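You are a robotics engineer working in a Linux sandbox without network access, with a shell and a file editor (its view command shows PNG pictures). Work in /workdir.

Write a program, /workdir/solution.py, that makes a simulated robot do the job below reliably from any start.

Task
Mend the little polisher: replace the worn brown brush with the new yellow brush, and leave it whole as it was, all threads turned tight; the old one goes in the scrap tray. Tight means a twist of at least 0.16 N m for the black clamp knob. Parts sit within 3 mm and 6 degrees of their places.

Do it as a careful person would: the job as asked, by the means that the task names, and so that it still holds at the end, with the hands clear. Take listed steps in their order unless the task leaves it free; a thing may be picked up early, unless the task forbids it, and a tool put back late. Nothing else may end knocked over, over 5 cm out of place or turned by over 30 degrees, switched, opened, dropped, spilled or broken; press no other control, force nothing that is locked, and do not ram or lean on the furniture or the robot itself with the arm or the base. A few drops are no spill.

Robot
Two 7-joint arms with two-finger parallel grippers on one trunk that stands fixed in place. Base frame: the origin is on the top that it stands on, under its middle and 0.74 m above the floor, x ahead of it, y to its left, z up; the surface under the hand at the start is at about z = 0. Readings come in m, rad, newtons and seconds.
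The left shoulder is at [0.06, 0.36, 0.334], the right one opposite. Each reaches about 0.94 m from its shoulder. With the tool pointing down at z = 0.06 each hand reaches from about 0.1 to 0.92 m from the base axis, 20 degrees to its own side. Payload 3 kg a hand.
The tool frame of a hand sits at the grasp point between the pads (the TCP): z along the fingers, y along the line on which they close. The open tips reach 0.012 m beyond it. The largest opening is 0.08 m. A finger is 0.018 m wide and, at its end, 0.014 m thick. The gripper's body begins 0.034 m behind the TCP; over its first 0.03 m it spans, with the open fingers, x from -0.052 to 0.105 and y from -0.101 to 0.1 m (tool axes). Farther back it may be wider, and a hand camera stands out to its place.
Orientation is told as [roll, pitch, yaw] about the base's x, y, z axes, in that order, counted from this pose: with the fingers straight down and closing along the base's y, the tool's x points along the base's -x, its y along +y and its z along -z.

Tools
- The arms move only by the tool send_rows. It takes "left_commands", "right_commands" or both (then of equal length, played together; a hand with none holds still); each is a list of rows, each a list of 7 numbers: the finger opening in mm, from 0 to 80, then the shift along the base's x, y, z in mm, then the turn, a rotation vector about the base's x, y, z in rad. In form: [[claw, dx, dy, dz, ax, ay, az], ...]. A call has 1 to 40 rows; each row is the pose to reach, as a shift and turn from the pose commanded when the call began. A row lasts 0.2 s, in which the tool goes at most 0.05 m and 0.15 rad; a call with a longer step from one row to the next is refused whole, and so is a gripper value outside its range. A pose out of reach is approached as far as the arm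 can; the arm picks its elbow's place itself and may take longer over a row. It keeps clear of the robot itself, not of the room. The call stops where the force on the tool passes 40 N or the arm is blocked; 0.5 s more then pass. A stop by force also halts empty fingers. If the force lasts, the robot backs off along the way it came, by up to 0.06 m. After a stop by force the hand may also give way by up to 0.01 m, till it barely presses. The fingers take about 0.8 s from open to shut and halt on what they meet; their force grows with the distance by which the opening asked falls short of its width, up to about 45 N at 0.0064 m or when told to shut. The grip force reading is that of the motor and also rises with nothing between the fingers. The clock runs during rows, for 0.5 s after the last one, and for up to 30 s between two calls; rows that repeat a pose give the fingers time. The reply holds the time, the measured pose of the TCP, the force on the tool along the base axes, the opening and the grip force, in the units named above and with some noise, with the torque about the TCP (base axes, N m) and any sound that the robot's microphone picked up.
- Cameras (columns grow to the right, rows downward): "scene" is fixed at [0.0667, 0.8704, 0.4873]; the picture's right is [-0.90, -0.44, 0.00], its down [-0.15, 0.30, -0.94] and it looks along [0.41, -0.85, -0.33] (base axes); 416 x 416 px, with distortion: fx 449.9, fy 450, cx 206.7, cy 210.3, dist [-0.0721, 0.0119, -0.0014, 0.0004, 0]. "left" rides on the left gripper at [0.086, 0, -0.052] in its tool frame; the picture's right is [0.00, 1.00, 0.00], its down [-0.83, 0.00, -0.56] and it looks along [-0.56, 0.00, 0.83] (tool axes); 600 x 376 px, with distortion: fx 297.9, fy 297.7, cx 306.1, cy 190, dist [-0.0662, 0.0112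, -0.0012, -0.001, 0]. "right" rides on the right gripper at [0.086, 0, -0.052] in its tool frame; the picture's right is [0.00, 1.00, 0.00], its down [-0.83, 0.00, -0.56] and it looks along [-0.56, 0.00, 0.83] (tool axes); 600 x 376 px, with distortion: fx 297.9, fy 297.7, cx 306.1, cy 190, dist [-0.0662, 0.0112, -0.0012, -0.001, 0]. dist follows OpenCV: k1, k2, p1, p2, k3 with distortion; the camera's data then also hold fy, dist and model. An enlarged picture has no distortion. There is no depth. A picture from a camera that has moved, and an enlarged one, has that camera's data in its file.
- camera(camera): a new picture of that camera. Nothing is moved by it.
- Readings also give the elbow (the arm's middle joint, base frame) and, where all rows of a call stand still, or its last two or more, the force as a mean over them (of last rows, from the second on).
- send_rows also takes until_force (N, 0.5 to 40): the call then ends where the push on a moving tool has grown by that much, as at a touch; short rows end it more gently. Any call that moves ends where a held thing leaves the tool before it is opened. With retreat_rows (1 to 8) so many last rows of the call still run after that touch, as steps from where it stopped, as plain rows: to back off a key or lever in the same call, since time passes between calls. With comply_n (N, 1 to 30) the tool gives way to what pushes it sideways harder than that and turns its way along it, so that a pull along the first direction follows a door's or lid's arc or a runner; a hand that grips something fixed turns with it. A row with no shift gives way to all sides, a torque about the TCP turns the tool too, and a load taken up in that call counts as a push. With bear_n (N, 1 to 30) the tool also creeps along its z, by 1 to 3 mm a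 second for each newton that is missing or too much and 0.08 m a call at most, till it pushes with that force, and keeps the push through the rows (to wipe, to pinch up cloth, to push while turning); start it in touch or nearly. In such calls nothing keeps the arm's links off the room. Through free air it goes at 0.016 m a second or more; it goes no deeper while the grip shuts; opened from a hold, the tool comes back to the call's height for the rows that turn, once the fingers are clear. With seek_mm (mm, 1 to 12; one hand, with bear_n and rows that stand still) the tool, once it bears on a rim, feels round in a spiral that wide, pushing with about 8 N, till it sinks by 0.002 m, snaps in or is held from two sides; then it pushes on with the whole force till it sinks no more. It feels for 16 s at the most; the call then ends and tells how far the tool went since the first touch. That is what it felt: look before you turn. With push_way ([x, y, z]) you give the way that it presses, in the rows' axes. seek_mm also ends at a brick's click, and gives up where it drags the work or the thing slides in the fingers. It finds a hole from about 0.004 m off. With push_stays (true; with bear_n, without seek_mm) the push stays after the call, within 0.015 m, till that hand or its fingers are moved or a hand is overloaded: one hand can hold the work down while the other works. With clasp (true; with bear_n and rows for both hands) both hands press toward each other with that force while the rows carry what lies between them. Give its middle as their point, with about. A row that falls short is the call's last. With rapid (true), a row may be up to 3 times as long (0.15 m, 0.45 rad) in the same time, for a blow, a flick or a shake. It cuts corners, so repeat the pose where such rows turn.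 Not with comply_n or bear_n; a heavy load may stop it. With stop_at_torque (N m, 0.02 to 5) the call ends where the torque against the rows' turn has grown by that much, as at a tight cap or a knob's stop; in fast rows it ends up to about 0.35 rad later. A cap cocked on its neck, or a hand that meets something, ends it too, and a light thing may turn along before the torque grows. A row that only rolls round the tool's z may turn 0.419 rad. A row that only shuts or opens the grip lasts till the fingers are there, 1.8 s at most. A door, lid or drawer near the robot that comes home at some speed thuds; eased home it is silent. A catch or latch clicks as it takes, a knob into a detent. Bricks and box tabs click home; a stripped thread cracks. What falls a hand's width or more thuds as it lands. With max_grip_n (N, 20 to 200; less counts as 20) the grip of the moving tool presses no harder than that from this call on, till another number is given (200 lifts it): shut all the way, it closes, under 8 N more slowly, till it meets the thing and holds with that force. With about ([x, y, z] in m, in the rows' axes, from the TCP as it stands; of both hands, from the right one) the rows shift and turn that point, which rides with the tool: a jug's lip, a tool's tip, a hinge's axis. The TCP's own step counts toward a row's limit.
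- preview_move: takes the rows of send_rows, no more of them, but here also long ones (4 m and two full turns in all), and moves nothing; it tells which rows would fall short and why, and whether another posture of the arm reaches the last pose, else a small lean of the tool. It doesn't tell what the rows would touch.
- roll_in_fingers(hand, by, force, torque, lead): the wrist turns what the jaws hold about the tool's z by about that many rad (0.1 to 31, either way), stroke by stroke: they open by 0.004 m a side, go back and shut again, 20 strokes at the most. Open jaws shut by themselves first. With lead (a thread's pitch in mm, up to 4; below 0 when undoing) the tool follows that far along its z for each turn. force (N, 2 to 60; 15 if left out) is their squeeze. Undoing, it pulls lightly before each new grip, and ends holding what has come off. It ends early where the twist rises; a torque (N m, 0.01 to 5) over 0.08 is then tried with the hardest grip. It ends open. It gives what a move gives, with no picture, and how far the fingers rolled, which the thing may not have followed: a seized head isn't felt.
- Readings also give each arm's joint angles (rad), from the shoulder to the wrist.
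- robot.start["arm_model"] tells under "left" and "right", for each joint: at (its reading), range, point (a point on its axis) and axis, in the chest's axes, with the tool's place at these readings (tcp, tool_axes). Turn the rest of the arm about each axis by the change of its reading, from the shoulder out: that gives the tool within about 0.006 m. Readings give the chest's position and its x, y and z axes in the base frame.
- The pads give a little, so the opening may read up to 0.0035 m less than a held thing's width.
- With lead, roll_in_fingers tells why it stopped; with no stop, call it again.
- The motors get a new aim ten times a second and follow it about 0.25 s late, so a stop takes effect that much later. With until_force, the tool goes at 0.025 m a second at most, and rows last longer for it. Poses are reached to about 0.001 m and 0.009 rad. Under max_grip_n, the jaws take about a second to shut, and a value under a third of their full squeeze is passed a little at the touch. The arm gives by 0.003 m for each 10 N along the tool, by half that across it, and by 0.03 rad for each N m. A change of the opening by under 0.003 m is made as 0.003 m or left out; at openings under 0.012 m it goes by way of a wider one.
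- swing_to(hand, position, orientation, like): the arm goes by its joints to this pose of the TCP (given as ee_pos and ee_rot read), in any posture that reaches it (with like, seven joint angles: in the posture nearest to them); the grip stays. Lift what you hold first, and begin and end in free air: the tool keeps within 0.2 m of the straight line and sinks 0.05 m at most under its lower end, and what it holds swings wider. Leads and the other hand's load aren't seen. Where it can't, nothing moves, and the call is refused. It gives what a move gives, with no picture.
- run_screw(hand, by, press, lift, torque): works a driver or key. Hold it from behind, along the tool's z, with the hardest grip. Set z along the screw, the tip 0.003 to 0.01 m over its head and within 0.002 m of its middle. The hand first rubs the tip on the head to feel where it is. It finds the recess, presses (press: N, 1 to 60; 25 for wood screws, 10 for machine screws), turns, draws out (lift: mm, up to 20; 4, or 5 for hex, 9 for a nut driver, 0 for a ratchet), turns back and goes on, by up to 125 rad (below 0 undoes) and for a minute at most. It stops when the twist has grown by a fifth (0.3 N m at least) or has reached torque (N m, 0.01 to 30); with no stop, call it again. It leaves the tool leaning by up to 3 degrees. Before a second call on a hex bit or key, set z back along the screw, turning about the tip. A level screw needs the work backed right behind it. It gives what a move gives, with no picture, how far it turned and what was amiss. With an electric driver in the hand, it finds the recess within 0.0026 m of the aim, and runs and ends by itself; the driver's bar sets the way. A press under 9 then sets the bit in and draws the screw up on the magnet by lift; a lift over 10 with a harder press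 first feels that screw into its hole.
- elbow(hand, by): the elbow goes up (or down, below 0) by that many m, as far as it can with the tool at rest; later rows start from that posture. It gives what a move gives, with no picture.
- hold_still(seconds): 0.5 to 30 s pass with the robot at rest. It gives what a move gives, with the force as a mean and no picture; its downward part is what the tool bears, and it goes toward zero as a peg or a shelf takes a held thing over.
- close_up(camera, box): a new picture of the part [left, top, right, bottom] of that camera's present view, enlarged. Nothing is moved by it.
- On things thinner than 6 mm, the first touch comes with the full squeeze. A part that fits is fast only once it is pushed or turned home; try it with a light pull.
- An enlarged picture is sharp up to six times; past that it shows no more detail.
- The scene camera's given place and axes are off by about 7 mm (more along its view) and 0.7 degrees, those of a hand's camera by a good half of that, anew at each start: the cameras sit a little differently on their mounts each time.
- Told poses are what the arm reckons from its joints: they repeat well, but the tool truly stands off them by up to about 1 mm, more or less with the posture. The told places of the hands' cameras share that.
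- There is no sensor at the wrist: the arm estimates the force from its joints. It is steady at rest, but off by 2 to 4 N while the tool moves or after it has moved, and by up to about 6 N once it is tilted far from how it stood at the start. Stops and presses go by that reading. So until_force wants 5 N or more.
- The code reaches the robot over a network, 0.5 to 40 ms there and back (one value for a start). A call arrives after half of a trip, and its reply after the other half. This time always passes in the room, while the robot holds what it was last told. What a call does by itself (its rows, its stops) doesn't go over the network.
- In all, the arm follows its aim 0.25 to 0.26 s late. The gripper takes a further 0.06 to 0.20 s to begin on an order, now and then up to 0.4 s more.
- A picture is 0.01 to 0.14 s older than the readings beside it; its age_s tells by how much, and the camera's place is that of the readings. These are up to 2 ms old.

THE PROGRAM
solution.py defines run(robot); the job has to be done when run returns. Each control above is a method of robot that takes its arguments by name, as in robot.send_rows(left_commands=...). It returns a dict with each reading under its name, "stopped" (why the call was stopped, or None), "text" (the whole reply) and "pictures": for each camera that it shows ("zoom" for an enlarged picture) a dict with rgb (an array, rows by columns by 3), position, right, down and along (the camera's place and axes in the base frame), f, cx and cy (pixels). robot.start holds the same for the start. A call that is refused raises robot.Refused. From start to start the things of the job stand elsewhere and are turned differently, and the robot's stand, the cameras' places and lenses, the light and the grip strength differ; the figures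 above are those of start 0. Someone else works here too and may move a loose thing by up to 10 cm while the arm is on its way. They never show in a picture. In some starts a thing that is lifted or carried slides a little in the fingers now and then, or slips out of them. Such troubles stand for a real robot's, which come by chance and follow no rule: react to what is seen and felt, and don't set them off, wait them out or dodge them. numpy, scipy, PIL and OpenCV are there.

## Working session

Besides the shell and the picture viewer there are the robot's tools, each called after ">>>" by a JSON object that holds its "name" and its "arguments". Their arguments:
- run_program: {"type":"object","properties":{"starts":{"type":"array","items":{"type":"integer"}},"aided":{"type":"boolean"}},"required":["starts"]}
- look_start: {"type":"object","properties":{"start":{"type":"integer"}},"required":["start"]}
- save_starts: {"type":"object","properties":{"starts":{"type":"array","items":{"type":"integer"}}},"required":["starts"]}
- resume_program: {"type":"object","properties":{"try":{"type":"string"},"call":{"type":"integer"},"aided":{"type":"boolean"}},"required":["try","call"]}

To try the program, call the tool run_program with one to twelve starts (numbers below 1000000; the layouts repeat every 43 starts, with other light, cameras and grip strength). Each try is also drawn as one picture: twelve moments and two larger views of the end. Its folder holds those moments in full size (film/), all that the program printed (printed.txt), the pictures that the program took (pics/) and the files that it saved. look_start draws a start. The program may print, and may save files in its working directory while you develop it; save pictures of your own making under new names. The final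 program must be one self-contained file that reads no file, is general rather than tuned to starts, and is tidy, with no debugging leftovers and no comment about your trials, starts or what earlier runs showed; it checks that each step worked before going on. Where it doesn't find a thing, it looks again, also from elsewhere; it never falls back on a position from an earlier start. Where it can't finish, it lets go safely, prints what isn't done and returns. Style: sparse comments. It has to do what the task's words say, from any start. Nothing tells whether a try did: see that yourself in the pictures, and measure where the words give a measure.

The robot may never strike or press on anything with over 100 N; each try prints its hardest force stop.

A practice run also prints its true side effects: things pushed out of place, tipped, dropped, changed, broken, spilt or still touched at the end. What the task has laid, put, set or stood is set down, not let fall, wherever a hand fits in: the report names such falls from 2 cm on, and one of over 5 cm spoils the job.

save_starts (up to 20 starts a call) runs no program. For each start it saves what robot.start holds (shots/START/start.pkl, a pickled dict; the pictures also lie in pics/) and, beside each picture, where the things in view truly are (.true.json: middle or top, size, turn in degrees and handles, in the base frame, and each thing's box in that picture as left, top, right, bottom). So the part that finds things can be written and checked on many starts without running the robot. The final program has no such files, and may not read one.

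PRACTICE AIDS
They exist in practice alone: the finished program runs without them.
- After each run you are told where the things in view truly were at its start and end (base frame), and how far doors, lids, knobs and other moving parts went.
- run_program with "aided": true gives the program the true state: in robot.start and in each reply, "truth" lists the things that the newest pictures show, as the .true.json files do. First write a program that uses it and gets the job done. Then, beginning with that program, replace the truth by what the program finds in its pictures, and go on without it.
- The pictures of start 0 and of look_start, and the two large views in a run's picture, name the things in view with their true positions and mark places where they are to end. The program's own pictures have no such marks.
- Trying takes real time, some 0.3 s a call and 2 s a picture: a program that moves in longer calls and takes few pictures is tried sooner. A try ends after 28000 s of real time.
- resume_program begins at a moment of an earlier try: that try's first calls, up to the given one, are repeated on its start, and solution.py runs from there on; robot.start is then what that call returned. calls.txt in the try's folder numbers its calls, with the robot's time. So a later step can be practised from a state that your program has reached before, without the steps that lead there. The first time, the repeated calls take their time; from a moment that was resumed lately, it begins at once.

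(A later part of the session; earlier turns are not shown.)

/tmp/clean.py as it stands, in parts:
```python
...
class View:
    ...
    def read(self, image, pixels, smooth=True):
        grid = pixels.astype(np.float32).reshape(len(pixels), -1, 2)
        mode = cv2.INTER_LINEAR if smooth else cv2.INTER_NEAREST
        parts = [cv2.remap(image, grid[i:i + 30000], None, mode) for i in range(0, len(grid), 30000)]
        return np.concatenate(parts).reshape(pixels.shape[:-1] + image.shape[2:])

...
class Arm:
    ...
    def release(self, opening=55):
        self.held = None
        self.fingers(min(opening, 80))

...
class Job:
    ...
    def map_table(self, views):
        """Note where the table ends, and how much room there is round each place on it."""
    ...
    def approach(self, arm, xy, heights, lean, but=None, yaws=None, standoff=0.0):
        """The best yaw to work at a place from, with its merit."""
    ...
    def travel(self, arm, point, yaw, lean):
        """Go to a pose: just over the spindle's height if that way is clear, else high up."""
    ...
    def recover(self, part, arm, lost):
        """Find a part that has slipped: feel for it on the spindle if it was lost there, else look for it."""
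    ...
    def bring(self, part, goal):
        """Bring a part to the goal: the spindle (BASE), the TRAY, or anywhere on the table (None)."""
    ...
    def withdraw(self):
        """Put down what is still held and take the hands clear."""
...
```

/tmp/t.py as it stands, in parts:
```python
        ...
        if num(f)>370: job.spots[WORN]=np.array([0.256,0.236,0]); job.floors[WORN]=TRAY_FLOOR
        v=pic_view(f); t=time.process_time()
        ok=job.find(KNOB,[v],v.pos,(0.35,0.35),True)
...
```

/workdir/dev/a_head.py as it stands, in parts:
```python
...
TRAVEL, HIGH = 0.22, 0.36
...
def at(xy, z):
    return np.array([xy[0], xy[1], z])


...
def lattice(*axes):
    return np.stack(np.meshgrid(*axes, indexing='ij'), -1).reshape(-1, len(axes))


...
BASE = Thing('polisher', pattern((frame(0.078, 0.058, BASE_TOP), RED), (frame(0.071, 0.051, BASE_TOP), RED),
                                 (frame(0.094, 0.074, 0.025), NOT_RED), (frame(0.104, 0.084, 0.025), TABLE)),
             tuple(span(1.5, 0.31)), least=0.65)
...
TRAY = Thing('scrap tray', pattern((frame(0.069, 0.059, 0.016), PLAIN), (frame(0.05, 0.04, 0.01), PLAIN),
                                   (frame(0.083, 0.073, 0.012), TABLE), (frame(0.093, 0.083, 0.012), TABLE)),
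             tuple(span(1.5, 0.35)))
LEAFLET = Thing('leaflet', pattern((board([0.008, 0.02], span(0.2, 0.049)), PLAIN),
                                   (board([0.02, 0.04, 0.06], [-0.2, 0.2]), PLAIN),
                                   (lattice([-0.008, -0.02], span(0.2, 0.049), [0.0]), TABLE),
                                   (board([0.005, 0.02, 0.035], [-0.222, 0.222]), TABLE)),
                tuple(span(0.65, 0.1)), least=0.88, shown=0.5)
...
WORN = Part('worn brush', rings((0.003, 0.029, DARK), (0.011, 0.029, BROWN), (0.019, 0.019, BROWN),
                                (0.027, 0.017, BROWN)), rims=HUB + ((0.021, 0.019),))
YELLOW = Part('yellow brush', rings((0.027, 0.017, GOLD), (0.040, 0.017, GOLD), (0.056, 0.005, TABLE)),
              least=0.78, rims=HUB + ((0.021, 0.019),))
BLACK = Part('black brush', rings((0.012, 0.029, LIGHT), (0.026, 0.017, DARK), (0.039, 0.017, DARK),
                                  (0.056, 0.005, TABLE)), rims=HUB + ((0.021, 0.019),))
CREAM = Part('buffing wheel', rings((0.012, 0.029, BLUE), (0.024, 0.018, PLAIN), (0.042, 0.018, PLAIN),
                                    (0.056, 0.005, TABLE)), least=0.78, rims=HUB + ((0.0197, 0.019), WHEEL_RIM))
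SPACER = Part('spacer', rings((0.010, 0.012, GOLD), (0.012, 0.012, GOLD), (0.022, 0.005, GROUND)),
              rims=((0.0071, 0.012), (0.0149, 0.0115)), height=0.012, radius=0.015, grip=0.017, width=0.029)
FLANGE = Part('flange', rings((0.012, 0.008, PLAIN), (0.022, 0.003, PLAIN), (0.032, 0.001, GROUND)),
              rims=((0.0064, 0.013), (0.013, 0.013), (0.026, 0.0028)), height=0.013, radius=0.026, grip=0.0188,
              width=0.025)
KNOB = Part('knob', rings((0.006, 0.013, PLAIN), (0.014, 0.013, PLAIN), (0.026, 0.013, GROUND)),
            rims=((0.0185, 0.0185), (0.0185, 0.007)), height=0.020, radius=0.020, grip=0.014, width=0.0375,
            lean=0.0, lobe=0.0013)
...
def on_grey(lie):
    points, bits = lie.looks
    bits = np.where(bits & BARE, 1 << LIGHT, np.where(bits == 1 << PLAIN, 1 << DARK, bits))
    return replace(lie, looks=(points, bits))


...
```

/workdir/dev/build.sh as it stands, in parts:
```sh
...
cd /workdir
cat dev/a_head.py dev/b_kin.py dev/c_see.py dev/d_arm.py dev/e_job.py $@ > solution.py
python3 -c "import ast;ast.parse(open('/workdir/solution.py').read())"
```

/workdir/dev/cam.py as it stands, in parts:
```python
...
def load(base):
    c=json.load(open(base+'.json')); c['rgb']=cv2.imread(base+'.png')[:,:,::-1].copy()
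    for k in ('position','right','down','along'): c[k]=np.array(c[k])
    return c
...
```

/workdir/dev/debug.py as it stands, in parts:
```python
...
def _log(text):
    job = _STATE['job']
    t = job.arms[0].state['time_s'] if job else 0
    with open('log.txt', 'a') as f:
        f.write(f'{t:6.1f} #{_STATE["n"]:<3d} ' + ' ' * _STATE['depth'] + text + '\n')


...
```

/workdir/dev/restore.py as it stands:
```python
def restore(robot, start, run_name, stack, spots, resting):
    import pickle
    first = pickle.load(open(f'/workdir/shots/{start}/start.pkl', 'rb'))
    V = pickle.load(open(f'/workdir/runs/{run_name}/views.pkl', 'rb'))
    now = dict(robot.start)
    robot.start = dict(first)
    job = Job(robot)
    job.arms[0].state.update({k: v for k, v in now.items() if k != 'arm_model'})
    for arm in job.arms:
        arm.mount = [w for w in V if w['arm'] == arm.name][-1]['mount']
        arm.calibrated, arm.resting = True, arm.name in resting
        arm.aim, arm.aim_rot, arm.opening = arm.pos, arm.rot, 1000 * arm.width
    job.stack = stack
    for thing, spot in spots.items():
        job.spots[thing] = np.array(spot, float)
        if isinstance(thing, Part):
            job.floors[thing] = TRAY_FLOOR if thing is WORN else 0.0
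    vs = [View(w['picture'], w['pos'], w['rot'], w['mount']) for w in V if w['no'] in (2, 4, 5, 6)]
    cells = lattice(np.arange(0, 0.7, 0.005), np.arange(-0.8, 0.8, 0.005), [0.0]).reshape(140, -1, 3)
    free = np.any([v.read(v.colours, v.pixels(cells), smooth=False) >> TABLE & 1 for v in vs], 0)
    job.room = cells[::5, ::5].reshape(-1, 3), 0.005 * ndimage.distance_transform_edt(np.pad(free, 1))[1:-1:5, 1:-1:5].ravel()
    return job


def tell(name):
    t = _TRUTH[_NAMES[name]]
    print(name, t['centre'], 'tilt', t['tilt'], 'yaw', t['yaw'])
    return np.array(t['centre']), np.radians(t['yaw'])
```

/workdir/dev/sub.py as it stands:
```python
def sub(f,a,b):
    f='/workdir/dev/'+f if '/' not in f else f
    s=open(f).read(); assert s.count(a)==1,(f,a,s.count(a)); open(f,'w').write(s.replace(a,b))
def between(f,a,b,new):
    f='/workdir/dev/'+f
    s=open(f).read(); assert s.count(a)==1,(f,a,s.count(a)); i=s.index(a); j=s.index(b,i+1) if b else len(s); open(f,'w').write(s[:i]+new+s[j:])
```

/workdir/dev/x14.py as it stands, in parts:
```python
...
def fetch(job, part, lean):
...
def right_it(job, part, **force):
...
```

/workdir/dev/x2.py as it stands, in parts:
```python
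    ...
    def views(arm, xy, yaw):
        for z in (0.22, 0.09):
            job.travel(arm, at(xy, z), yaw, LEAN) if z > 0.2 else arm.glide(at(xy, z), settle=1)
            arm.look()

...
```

```bash
cd /workdir; python3 - <<'E'
exec(open('dev/sub.py').read())
sub('a_head.py', "    return replace(lie, looks=(points, bits))", "    return replace(lie, looks=(points, bits), shown=0.95)")
between('restore.py', "    cells = lattice(np.arange(0, 0.7", "    return job", "    job.map_table(vs)\n")
E
dev/build.sh; cp solution.py /tmp/clean.py; sed -i 's/v=pic_view(f); t=/v=pic_view(f,(0.055,0.08)); t=/' /tmp/t.py; python3 /tmp/t.py | cut -c1-100; grep -n -A22 "scrap(" runs/069_start21537/log.txt | cut -c1-190; grep -m3 "find(polisher\|find(scrap\|find(leaflet" runs/069_start21537/log.txt | cut -c1-220;  grep  "find(leaflet\|find(yellow" runs/069_start21537/log.txt | cut -c1-220 | head -2
cat > /tmp/x.py <<'E'


def _run(robot):
    job = restore(robot, 37, '069_start21537', [WORN, SPACER, BLACK, CREAM, FLANGE], {BASE: (0.213, -0.215, 0.59), TRAY: (0.16, 0.035, 1.56),
        LEAFLET: (0.3895, -0.2477, 0.017), YELLOW: (0.104, -0.509, 0)}, ('right',))
    arm = job.arms[0]
    job.tight = False
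    job.recover(KNOB, arm, arm.pos)
    tell('knob')
    job.bring(KNOB, None)
    tell('knob')
    right_it(job, KNOB)
    for part, u, v in ((KNOB, 0.0, 0.0), (KNOB, 0.035, 0.04), (SPACER, -0.02, 0.03), (FLANGE, 0.01, -0.02)):
        print('==', part.name, u, v)
        _log(f'== {part.name}')
        if part is SPACER:
            for p in (FLANGE, CREAM, BLACK, SPACER):
                job.bring(p, None)
        arm = fetch(job, part, part.lean)
        xy = at(job.spots[TRAY], 0) + [u, v, 0]
        job.travel(arm, at(xy, 0.12), job.approach(arm, xy, (0.12, TRAVEL), part.lean)[1], part.lean)
        arm.release()
        try:
            job.recover(part, arm, arm.pos)
            tell(part.name)
            job.bring(part, None)
        except Trouble as e:
            print('TROUBLE', e)
            break
        tell(part.name)
    job.withdraw()
E
python3 - <<'E'
s=open('/workdir/dev/x14.py').read().split('def _run(robot)')[0]
open('/workdir/dev/helpers.py','w').write(s)
E
dev/build.sh dev/debug.py dev/restore.py dev/helpers.py /tmp/x.py
```

```text
Solid(x=np.float64(0.29000000000000004), y=np.float64(-0.1849999999999995), yaw=0.0, half_x=np.float
170_left.png False None None 0.5
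174_left.png False None None 0.8
179_left.png False None None 0.5
192_left.png True [0.19938001 0.00753924 1.36122291] 0.004 1.3
194_left.png True [ 0.08533307 -0.00751137 -0.06738065] 0.0 0.5
209_left.png False None None 0.5
211_left.png True [ 0.08369811 -0.00817946  0.33573435] 0.0 0.5
227_left.png True [0.32682159 0.04592868 0.16811087] 0.0 0.5
231_left.png True [ 0.0846453  -0.00763835 -0.00437992] 0.0 0.6
244_left.png True [ 0.17463316 -0.35677548 -0.18910073] 0.0 0.6
246_left.png False None None 0.5
Solid(x=np.float64(0.31000000000000005), y=np.float64(0.002500000000000724), yaw=0.0, half_x=np.floa
188: 377.2 #213  scrap(left,worn brush)
189- 377.2 #213   lookout(left,[0.1572,0.0344,0.01  ],0.0750,-0.6810,0.7854)
190- 377.2 #214    travel(left,[ 0.3319,-0.0041, 0.22  ],-0.6810,0.7854)
191- 382.3 #216   lookout -> view27
192- 382.3 #216   find(scrap tray,(view27),[0.1572,0.0344,1.5581],(0.1300,0.1300)) -> True spot=[0.1541,0.0344,1.5573] err_mm=[-2.9 -2.6] cpu 0.0
193- 382.3 #216   set_down(left,[0.1541,0.0344,1.5573],0.0040,-0.6810)
194- 382.3 #216    travel(left,[0.1541,0.0344,0.0778],-0.6810,0.7854)
195- 389.8 #219       [send_rows left pos=[0.1537,0.0342,0.0377] F=[1.6,2.4,1.1] w=0.0309 stop=stopped in row 7 (left hand): the force on the tool changed by as much]
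196- 390.8 #220       [send_rows left pos=[0.1537,0.0342,0.0376] F=[1.3,1.1,1.4] w=0.0309 stop=stopped in row 2 (left hand): the force on the tool changed by as much]
197- 390.8 #220    touch(left,0.0328) -> 0.0376 cpu 0.0
198- 395.0 #224    find(worn brush,(view28),[0.1541,0.0344,1.5573],(0.1300,0.1300)) -> True spot=[0.1535,0.0333,0.    ] err_mm=[-0.5 -0.7] cpu 0.0
199- 395.0 #224   set_down -> True
200- 395.0 #224 bring(yellow brush,polisher)
201- 403.2 #227   vault(left,[0.1243,0.5913,0.42  ],1.3000,0.7854) -> None cpu 0.0
202- 403.2 #227  choose(yellow brush,polisher) -> (right,0.7854,polisher) cpu 0.1
203- 403.2 #227  pick_up(right,yellow brush,0.7854)
204- 404.6 #228   travel(right,[ 0.1041,-0.5083, 0.22  ],-1.2824,0.7854)
205- 407.1 #230   find(yellow brush,(view29),[ 0.1041,-0.5083, 0.    ],(0.1300,0.1300)) -> True spot=[ 0.1043,-0.5093, 0.    ] err_mm=[ 0.3 -0.3] cpu 0.0
206- 409.1 #232    fit(view30,yellow brush,[ 0.1043,-0.5093, 0.0338],(0.0070,0.0070,0,0,0,0)) -> ([-0.0001, 0.0008, 0.    , 0.    , 0.    , 0.    ],0.7240) cpu 0.0
207- 409.1 #232    fit(view30,yellow brush,[ 0.1043,-0.5093, 0.018 ],(0.0070,0.0070,0,0,0,0)) -> ([-0.0009, 0.0004, 0.    , 0.    , 0.    , 0.    ],0.3542) cpu 0.0
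208- 409.1 #232   measure_part(view30,yellow brush) -> yellow brush spot=[ 0.1041,-0.5086, 0.    ] err_mm=[0.1 0.4] cpu 0.1
209- 413.4 #235   grasp(right,yellow brush,yellow brush) -> True cpu 0.0
210- 414.7 #236  pick_up -> True
  28.6 #22   find(polisher,(view2,view4,view5,view6),(0.3200,0),(0.3200,0.6800)) -> True spot=[ 0.2147,-0.2141, 0.6159] err_mm=[1.7 0.9] cpu 0.6
  28.6 #22   find(scrap tray,(view2,view4,view5,view6),(0.3200,0),(0.3200,0.6800)) -> True spot=[0.1572,0.0344,1.5581] err_mm=[-2.8 -0.6] cpu 0.5
  28.6 #22   find(leaflet,(view2,view4,view5,view6),(0.3200,0),(0.3200,0.6800)) -> True spot=[ 0.3873,-0.248 , 0.0113] err_mm=[-98.7  -2. ] cpu 0.4
  28.6 #22   find(leaflet,(view2,view4,view5,view6),(0.3200,0),(0.3200,0.6800)) -> True spot=[ 0.3873,-0.248 , 0.0113] err_mm=[-98.7  -2. ] cpu 0.4
  28.6 #22   find(yellow brush,(view2,view4,view5,view6),(0.3200,0),(0.3200,0.6800)) -> True spot=[ 0.1041,-0.5083, 0.    ] err_mm=[0.1 0.7] cpu 0.0
```

>>> {"name": "resume_program", "arguments": {"try": "067_start21537", "call": 140, "aided": true}}

```text
start 21537: the program ran to its end; ended at 419 s after 128 calls; force stops 0; side effects: none; picture: runs/070_start21537/film.png
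truly, at the start (base frame, m): little polisher middle [0.213, -0.215, 0.085], turned -146.0 degrees; new yellow brush middle [0.104, -0.509, 0.015], turned 71.0 degrees; black shine brush middle [0.213, -0.215, 0.102], turned -146.0 degrees; cream buffing wheel middle [0.213, -0.215, 0.131], turned -146.0 degrees; steel flange middle [0.213, -0.215, 0.152], turned -146.0 degrees; black clamp knob middle [0.213, -0.215, 0.169], turned -146.0 degrees; worn brown brush middle [0.213, -0.215, 0.061], turned -146.0 degrees; scrap tray top [0.16, 0.035, 0.004], turned -90.0 degrees; polisher leaflet middle [0.486, -0.246, 0.133], turned -89.0 degrees; shoelace box middle [0.6, -0.68, 0.05], turned -97.0 degrees
truly, at the end (base frame, m): little polisher middle [0.213, -0.213, 0.085], turned -144.0 degrees; new yellow brush middle [0.104, -0.509, 0.015], turned 71.0 degrees; black shine brush middle [0.213, -0.213, 0.102], turned -144.0 degrees; cream buffing wheel middle [0.213, -0.214, 0.131], turned -144.0 degrees; steel flange middle [0.213, -0.214, 0.152], turned -146.0 degrees; black clamp knob middle [0.35, 0.1, 0.019], turned 69.0 degrees; worn brown brush middle [0.213, -0.213, 0.061], turned -144.0 degrees; scrap tray top [0.16, 0.035, 0.004], turned -90.0 degrees; scrap tray middle [0.16, 0.035, 0.011], turned -90.0 degrees; leather grease tin middle [0.59, 0.22, 0.018], turned -60.0 degrees; waterproofing spray can middle [0.61, 0.33, 0.095], turned -90.0 degrees; polisher leaflet middle [0.486, -0.246, 0.133], turned -89.0 degrees
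knob [0.202, 0.013, 0.023] tilt 90 yaw 159.0
knob [0.326, 0.064, 0.02] tilt 90 yaw 51.0
  rounds 6 {}
knob [0.343, 0.09, 0.019] tilt 90 yaw 64.0
== knob 0.0 0.0
Traceback (most recent call last):
  File "solution.py", line 1632, in run
    _run(robot)
    ~~~~^^^^^^^
  File "solution.py", line 1768, in _run
    job.travel(arm, at(xy, 0.12), job.approach(arm, xy, (0.12, TRAVEL), part.lean)[1], part.lean)
                                  ~~~~~~~~~~~~^^^^^^^^^^^^^^^^^^^^^^^^^^^^^^^^^^^^
  File "solution.py", line 1034, in approach
    yaws = arm.bearing(xy) + turns
           ^^^^^^^^^^^
AttributeError: 'NoneType' object has no attribute 'bearing'

calls 128 pics 26 time 419.5 cpu 10
```

```bash
cd /workdir; grep -v "fit(" runs/070_start21537/log.txt | cut -c1-200 | head -90; python3 - <<'E'
import pickle
V=pickle.load(open('runs/069_start21537/views.pkl','rb')); last=None
for w in V:
    t=w['truth'].get('scrap tray',{}); p=w['truth'].get('little polisher',{})
    cur=(t.get('top',t.get('centre')),p.get('centre'))
    if cur!=last: print(w['no'],w['n'],cur); last=cur
E
```

```text
 233.2 #0   recover(knob,left,[ 0.2716,-0.1311, 0.2202])
 234.1 #2    find(knob,(view1),[ 0.2716,-0.1311, 0.2202],(0.1300,0.1300)) -> False cpu 0.1
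 234.1 #2    hunt(left,knob,[ 0.2716,-0.1311, 0.2202])
 234.1 #2     travel(left,[ 0.3716,-0.1311, 0.38  ],-3.4055,0.6000)
 243.5 #5     find(knob,(view2),[ 0.3716,-0.1311, 0.38  ],(0.3500,0.3500)) -> True spot=[0.1967,0.0101,0.9691] err_mm=[-5.3 -2.9] cpu 1.3
 243.5 #5    hunt -> True
 243.5 #5   bring(knob,None)
 243.5 #5    choose(knob,None) -> (left,0.0000,None) cpu 0.1
 243.5 #5    pick_up(left,knob,0.0000)
 243.5 #5     travel(left,[0.1967,0.0101,0.22  ],-0.2986,0.0000)
 254.4 #8     find(knob,(view3),[0.1967,0.0101,0.9691],(0.1300,0.1300)) -> True spot=[0.2   ,0.0121,0.9977] err_mm=[-2.  -0.9] cpu 0.1
 256.4 #10    measure_part(view4,knob) -> knob spot=[ 0.1914, 0.0162,-0.5085] err_mm=[-10.6   3.2] cpu 0.3
 256.4 #10    reach_tumbled(left,knob,knob)
 258.3 #11     travel(left,[0.1914,0.0162,0.064 ],-0.5085,0.0000)
 266.0 #14    grasp(left,knob,knob) -> True cpu 0.0
 267.3 #15   pick_up -> False
 267.3 #15   park(left)
 267.3 #15    parking(left,knob) -> ([0.325,0.05 ,0.   ],0.9000) cpu 1.0
 267.3 #15    set_down(left,[0.325,0.05 ,0.   ],0.0000,0.9000)
 267.3 #15     travel(left,[0.325,0.05 ,0.06 ],0.9000,0.7854)
 279.2 #19        [send_rows left pos=[0.3254,0.0498,0.0284] F=[ 3.1,-1.8, 0.6] w=0.0197 stop=stopped in row 3 (left hand): the force on the tool changed by as much]
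 280.2 #20        [send_rows left pos=[0.3255,0.0498,0.0284] F=[ 0.9,-1.1, 1. ] w=0.0197 stop=stopped in row 2 (left hand): the force on the tool changed by as much]
 280.2 #20     touch(left,0.0150) -> 0.0284 cpu 0.0
 284.6 #24     find(knob,(view5),[0.325,0.05 ,0.   ],(0.1300,0.1300)) -> True spot=[ 0.3289, 0.0621,-0.755 ] err_mm=[ 2.9 -1.9] cpu 0.1
 284.6 #24    set_down -> True
 284.6 #24  choose(knob,polisher) -> (left,0.0000,polisher) cpu 0.1
 284.6 #24  pick_up(left,knob,0.0000)
 284.6 #24   travel(left,[0.3289,0.0621,0.22  ],-0.8364,0.0000)
 291.1 #27   find(knob,(view6),[ 0.3289, 0.0621,-0.755 ],(0.1300,0.1300)) -> True spot=[ 0.3272, 0.0585,-0.7835] err_mm=[ 1.2 -5.5] cpu 0.1
 293.3 #29   measure_part(view7,knob) -> knob spot=[0.337 ,0.0529,0.    ] err_mm=[ 11.  -11.1] cpu 0.1
 299.0 #33   grasp(left,knob,knob) -> False cpu 0.0
 299.9 #34  !! pick_up raised Again  line 1277
 299.9 #34  choose(knob,polisher) -> (left,0.0000,polisher) cpu 0.1
 299.9 #34  pick_up(left,knob,0.0000)
 301.1 #35   travel(left,[0.337 ,0.0529,0.22  ],-0.8369,0.0000)
 303.9 #37   find(knob,(view8),[0.337 ,0.0529,0.    ],(0.1300,0.1300)) -> True spot=[ 0.3374, 0.0716,-0.7079] err_mm=[ 3.4 -3.4] cpu 0.1
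 303.9 #37  !! pick_up raised Again  line 1257
 303.9 #37  choose(knob,polisher) -> (left,0.0000,polisher) cpu 0.1
 303.9 #37  pick_up(left,knob,0.0000)
 303.9 #37   travel(left,[0.3374,0.0716,0.22  ],-0.8049,0.0000)
 305.4 #39   find(knob,(view9),[ 0.3374, 0.0716,-0.7079],(0.1300,0.1300)) -> True spot=[ 0.3377, 0.0709,-0.7488] err_mm=[ 3.7 -4.1] cpu 0.2
 307.7 #41   measure_part(view10,knob) -> knob spot=[0.3447,0.0625,0.    ] err_mm=[ 10.7 -12.5] cpu 0.2
 313.3 #45   grasp(left,knob,knob) -> False cpu 0.0
 314.2 #46  !! pick_up raised Again  line 1277
 314.2 #46  choose(knob,polisher) -> (left,0.0000,polisher) cpu 0.1
 314.2 #46  pick_up(left,knob,0.0000)
 315.5 #47   travel(left,[0.3447,0.0625,0.22  ],-0.8076,0.0000)
 318.3 #49   find(knob,(view11),[0.3447,0.0625,0.    ],(0.1300,0.1300)) -> True spot=[ 0.3391, 0.074 ,-0.6674] err_mm=[ 4.1 -3. ] cpu 0.1
 320.6 #51   measure_part(view12,knob) -> knob spot=[0.346,0.066,0.   ] err_mm=[ 11. -11.] cpu 0.2
 326.1 #55   grasp(left,knob,knob) -> False cpu 0.0
 327.1 #56  !! pick_up raised Again  line 1277
 327.1 #56  choose(knob,polisher) -> (left,0.0000,polisher) cpu 0.1
 327.1 #56  pick_up(left,knob,0.0000)
 328.3 #57   travel(left,[0.346,0.066,0.22 ],-0.7993,0.0000)
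 331.2 #59   find(knob,(view13),[0.346,0.066,0.   ],(0.1300,0.1300)) -> True spot=[ 0.3403, 0.0773,-0.6274] err_mm=[ 4.3 -3.7] cpu 0.1
 333.6 #61   measure_part(view14,knob) -> knob spot=[0.3471,0.0698,0.    ] err_mm=[ 11.1 -11.2] cpu 0.2
 339.1 #65   grasp(left,knob,knob) -> False cpu 0.0
 340.1 #66  !! pick_up raised Again  line 1277
 340.1 #66  choose(knob,polisher) -> (left,0.0000,polisher) cpu 0.1
 340.1 #66  pick_up(left,knob,0.0000)
 341.3 #67   travel(left,[0.3471,0.0698,0.22  ],-0.7908,0.0000)
 344.2 #69   find(knob,(view15),[0.3471,0.0698,0.    ],(0.1300,0.1300)) -> True spot=[ 0.3423, 0.0805,-0.582 ] err_mm=[ 4.3 -3.5] cpu 0.1
 346.6 #71   measure_part(view16,knob) -> knob spot=[0.3496,0.0739,0.    ] err_mm=[ 11.6 -10.1] cpu 0.2
 352.4 #75   grasp(left,knob,knob) -> False cpu 0.0
 353.3 #76  !! pick_up raised Again  line 1277
 353.3 #76  choose(knob,polisher) -> (left,0.0000,polisher) cpu 0.1
 353.3 #76  pick_up(left,knob,0.0000)
 354.5 #77   travel(left,[0.3496,0.0739,0.22  ],-0.7794,0.0000)
 357.5 #79   find(knob,(view17),[0.3496,0.0739,0.    ],(0.1300,0.1300)) -> True spot=[ 0.3447, 0.0844,-0.4775] err_mm=[ 3.7 -2.6] cpu 0.2
 359.9 #81   measure_part(view18,knob) -> knob spot=[0.3518,0.0762,0.    ] err_mm=[ 10.8 -10.8] cpu 0.1
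 365.2 #85   grasp(left,knob,knob) -> False cpu 0.0
 366.1 #86  !! pick_up raised Again  line 1277
 366.1 #86  == knob
 366.1 #86  pick_up(left,knob,0.0000)
 367.3 #87   travel(left,[0.3518,0.0762,0.22  ],-0.7715,0.0000)
 370.3 #89   find(knob,(view19),[0.3518,0.0762,0.    ],(0.1300,0.1300)) -> True spot=[ 0.3469, 0.0868,-0.4557] err_mm=[ 3.9 -3.2] cpu 0.2
 372.7 #91   measure_part(view20,knob) -> knob spot=[0.3538,0.0789,0.    ] err_mm=[ 10.8 -11.1] cpu 0.2
 378.0 #95   grasp(left,knob,knob) -> False cpu 0.0
 378.9 #96  !! pick_up raised Again  line 1277
 378.9 #96  pick_up(left,knob,0.0000)
 380.1 #97   travel(left,[0.3538,0.0789,0.22  ],-0.7634,0.0000)
 383.2 #99   find(knob,(view21),[0.3538,0.0789,0.    ],(0.1300,0.1300)) -> True spot=[ 0.3483, 0.0895,-0.4403] err_mm=[ 3.3 -2.5] cpu 0.1
 385.6 #101  measure_part(view22,knob) -> knob spot=[0.3562,0.082 ,0.    ] err_mm=[ 11.2 -10. ] cpu 0.1
 391.3 #105  grasp(left,knob,knob) -> False cpu 0.0
 392.2 #106 !! pick_up raised Again  line 1277
 392.2 #106 pick_up(left,knob,0.0000)
 393.8 #107  travel(left,[0.3562,0.082 ,0.22  ],-0.7538,0.0000)
 397.3 #110  find(knob,(view23),[0.3562,0.082 ,0.    ],(0.1300,0.1300)) -> True spot=[ 0.3506, 0.0926,-0.4093] err_mm=[ 3.6 -2.4] cpu 0.1
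 399.4 #112  measure_part(view24,knob) -> knob spot=[0.3578,0.0842,0.    ] err_mm=[ 10.8 -10.8] cpu 0.1
 405.1 #116  grasp(left,knob,knob) -> False cpu 0.0
1 9 ([0.16, 0.035, 0.004], [0.213, -0.215, 0.085])
7 25 ([0.16, 0.035, 0.011], [0.213, -0.215, 0.085])
16 146 ([0.16, 0.035, 0.011], [0.213, -0.214, 0.085])
24 206 ([0.157, 0.037, 0.011], [0.213, -0.214, 0.085])
29 230 ([0.157, 0.037, 0.004], [0.213, -0.214, 0.085])
32 240 ([0.157, 0.037, 0.011], [0.213, -0.214, 0.085])
```

```bash
cd /workdir; ls dev; wc -l dev/[a-e]_*.py; grep -n "fit(" runs/070_start21537/log.txt | head -40; cat /tmp/x.py
```

```text
a_head.py
b_kin.py
bak1
bak2
bak3
bak4
bak5
build.sh
c_see.py
cam.py
check.py
d_arm.py
debug.py
drop.py
e1.py
e10.py
e2.py
e3.py
e4.py
e5.py
e6.py
e7.py
e8.py
e9.py
e_job.py
ev.py
exp_lib.py
fake.py
fp.py
good_048.py
helpers.py
kin.py
lg.sh
lib.py
model0.py
mont.py
off.py
picv.py
pl.py
reach.py
restore.py
sub.py
t1.py
x1.py
x10.py
x11.py
x12.py
x13.py
x14.py
x2.py
x3.py
x4.py
x5.py
x6.py
x7.py
x8.py
x9.py
  253 dev/a_head.py
   55 dev/b_kin.py
  256 dev/c_see.py
  305 dev/d_arm.py
  619 dev/e_job.py
 1488 total
5: 243.5 #5      fit(view2,knob,[ 0.2431,-0.1513, 0.054 ],(0.0070,0.0070,0,0,0,0.5300)) -> ([-0.0046, 0.0031, 0.    , 0.    , 0.    , 0.1662],0.2899) cpu 0.1
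6: 243.5 #5      fit(view2,knob,[ 0.1696,-0.1798, 0.054 ],(0.0070,0.0070,0,0,0,0.5300)) -> ([ 0.0077,-0.0055, 0.    , 0.    , 0.    , 0.2934],0.4103) cpu 0.1
14: 256.4 #10     fit(view4,knob,[0.2   ,0.0121,0.018 ],(0.0070,0.0070,0,0,0,0.5300)) -> ([ 0.0053,-0.0011, 0.    , 0.    , 0.    ,-0.1764],0.3857) cpu 0.1
15: 256.4 #10     fit(view4,knob,[0.2   ,0.0121,0.014 ],(0.0070,0.0070,0,0,0,0.5300)) -> ([ 0.0023,-0.0056, 0.    , 0.    , 0.    ,-0.3427],0.2714) cpu 0.1
16: 256.4 #10     fit(view4,knob,[0.2   ,0.0121,0.0205],(0.0070,0.0070,0,0,0,0)) -> ([0.0058,0.0073,0.    ,0.    ,0.    ,0.    ],0.2708) cpu 0.1
17: 256.4 #10     fit(view4,knob,[0.2   ,0.0121,0.0165],(0.0070,0.0070,0,0,0,0)) -> ([0.0071,0.0071,0.    ,0.    ,0.    ,0.    ],0.2708) cpu 0.0
36: 293.3 #29    fit(view7,knob,[0.3272,0.0585,0.014 ],(0.0070,0.0070,0,0,0,0.5300)) -> ([ 0.0031,-0.0019, 0.    , 0.    , 0.    ,-0.0554],0.3380) cpu 0.1
37: 293.3 #29    fit(view7,knob,[0.3272,0.0585,0.0165],(0.0070,0.0070,0,0,0,0)) -> ([-0.0046, 0.0075, 0.    , 0.    , 0.    , 0.    ],0.3021) cpu 0.0
50: 307.7 #41    fit(view10,knob,[0.3377,0.0709,0.014 ],(0.0070,0.0070,0,0,0,0.5300)) -> ([ 0.0007,-0.0021, 0.    , 0.    , 0.    ,-0.3885],0.2838) cpu 0.1
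51: 307.7 #41    fit(view10,knob,[0.3377,0.0709,0.0165],(0.0070,0.0070,0,0,0,0)) -> ([-0.0048,-0.0075, 0.    , 0.    , 0.    , 0.    ],0.2604) cpu 0.1
59: 320.6 #51    fit(view12,knob,[0.3391,0.074 ,0.014 ],(0.0070,0.0070,0,0,0,0.5300)) -> ([ 0.0008,-0.0044, 0.    , 0.    , 0.    ,-0.4557],0.3243) cpu 0.2
60: 320.6 #51    fit(view12,knob,[0.3391,0.074 ,0.0165],(0.0070,0.0070,0,0,0,0)) -> ([-0.0067, 0.007 , 0.    , 0.    , 0.    , 0.    ],0.2917) cpu 0.0
68: 333.6 #61    fit(view14,knob,[0.3403,0.0773,0.014 ],(0.0070,0.0070,0,0,0,0.5300)) -> ([ 0.    ,-0.0038, 0.    , 0.    , 0.    ,-0.3269],0.3836) cpu 0.1
69: 333.6 #61    fit(view14,knob,[0.3403,0.0773,0.0165],(0.0070,0.0070,0,0,0,0)) -> ([-0.0054, 0.0062, 0.    , 0.    , 0.    , 0.    ],0.2917) cpu 0.0
77: 346.6 #71    fit(view16,knob,[0.3423,0.0805,0.014 ],(0.0070,0.0070,0,0,0,0.5300)) -> ([ 0.0003,-0.0018, 0.    , 0.    , 0.    , 0.4675],0.3143) cpu 0.1
78: 346.6 #71    fit(view16,knob,[0.3423,0.0805,0.0165],(0.0070,0.0070,0,0,0,0)) -> ([-0.0057, 0.0057, 0.    , 0.    , 0.    , 0.    ],0.2917) cpu 0.1
86: 359.9 #81    fit(view18,knob,[0.3447,0.0844,0.014 ],(0.0070,0.0070,0,0,0,0.5300)) -> ([ 0.0004,-0.0044, 0.    , 0.    , 0.    ,-0.3205],0.2740) cpu 0.1
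87: 359.9 #81    fit(view18,knob,[0.3447,0.0844,0.0165],(0.0070,0.0070,0,0,0,0)) -> ([-0.0053, 0.0063, 0.    , 0.    , 0.    , 0.    ],0.3438) cpu 0.0
95: 372.7 #91    fit(view20,knob,[0.3469,0.0868,0.014 ],(0.0070,0.0070,0,0,0,0.5300)) -> ([ 0.0004,-0.0042, 0.    , 0.    , 0.    ,-0.3058],0.2740) cpu 0.1
96: 372.7 #91    fit(view20,knob,[0.3469,0.0868,0.0165],(0.0070,0.0070,0,0,0,0)) -> ([-0.0056, 0.0067, 0.    , 0.    , 0.    , 0.    ],0.3125) cpu 0.0
103: 385.6 #101   fit(view22,knob,[0.3483,0.0895,0.014 ],(0.0070,0.0070,0,0,0,0.5300)) -> ([ 0.0008,-0.0042, 0.    , 0.    , 0.    ,-0.2958],0.3699) cpu 0.1
104: 385.6 #101   fit(view22,knob,[0.3483,0.0895,0.0165],(0.0070,0.0070,0,0,0,0)) -> ([-0.0073,-0.0053, 0.    , 0.    , 0.    , 0.    ],0.3125) cpu 0.0
111: 399.4 #112   fit(view24,knob,[0.3506,0.0926,0.014 ],(0.0070,0.0070,0,0,0,0.5300)) -> ([-0.0003,-0.0007, 0.    , 0.    , 0.    ,-0.287 ],0.3151) cpu 0.1
112: 399.4 #112   fit(view24,knob,[0.3506,0.0926,0.0165],(0.0070,0.0070,0,0,0,0)) -> ([-0.0072,-0.0052, 0.    , 0.    , 0.    , 0.    ],0.3333) cpu 0.0
119: 412.9 #123   fit(view26,knob,[0.3524,0.0955,0.014 ],(0.0070,0.0070,0,0,0,0.5300)) -> ([ 0.0003,-0.0046, 0.    , 0.    , 0.    ,-0.2656],0.2740) cpu 0.1
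120: 412.9 #123   fit(view26,knob,[0.3524,0.0955,0.0165],(0.0070,0.0070,0,0,0,0)) -> ([-0.0062, 0.0052, 0.    , 0.    , 0.    , 0.    ],0.2812) cpu 0.0


def _run(robot):
    job = restore(robot, 37, '069_start21537', [WORN, SPACER, BLACK, CREAM, FLANGE], {BASE: (0.213, -0.215, 0.59), TRAY: (0.16, 0.035, 1.56),
        LEAFLET: (0.3895, -0.2477, 0.017), YELLOW: (0.104, -0.509, 0)}, ('right',))
    arm = job.arms[0]
    job.tight = False
    job.recover(KNOB, arm, arm.pos)
    tell('knob')
    job.bring(KNOB, None)
    tell('knob')
    right_it(job, KNOB)
    for part, u, v in ((KNOB, 0.0, 0.0), (KNOB, 0.035, 0.04), (SPACER, -0.02, 0.03), (FLANGE, 0.01, -0.02)):
        print('==', part.name, u, v)
        _log(f'== {part.name}')
        if part is SPACER:
            for p in (FLANGE, CREAM, BLACK, SPACER):
                job.bring(p, None)
        arm = fetch(job, part, part.lean)
        xy = at(job.spots[TRAY], 0) + [u, v, 0]
        job.travel(arm, at(xy, 0.12), job.approach(arm, xy, (0.12, TRAVEL), part.lean)[1], part.lean)
        arm.release()
        try:
            job.recover(part, arm, arm.pos)
            tell(part.name)
            job.bring(part, None)
        except Trouble as e:
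            print('TROUBLE', e)
            break
        tell(part.name)
    job.withdraw()
```

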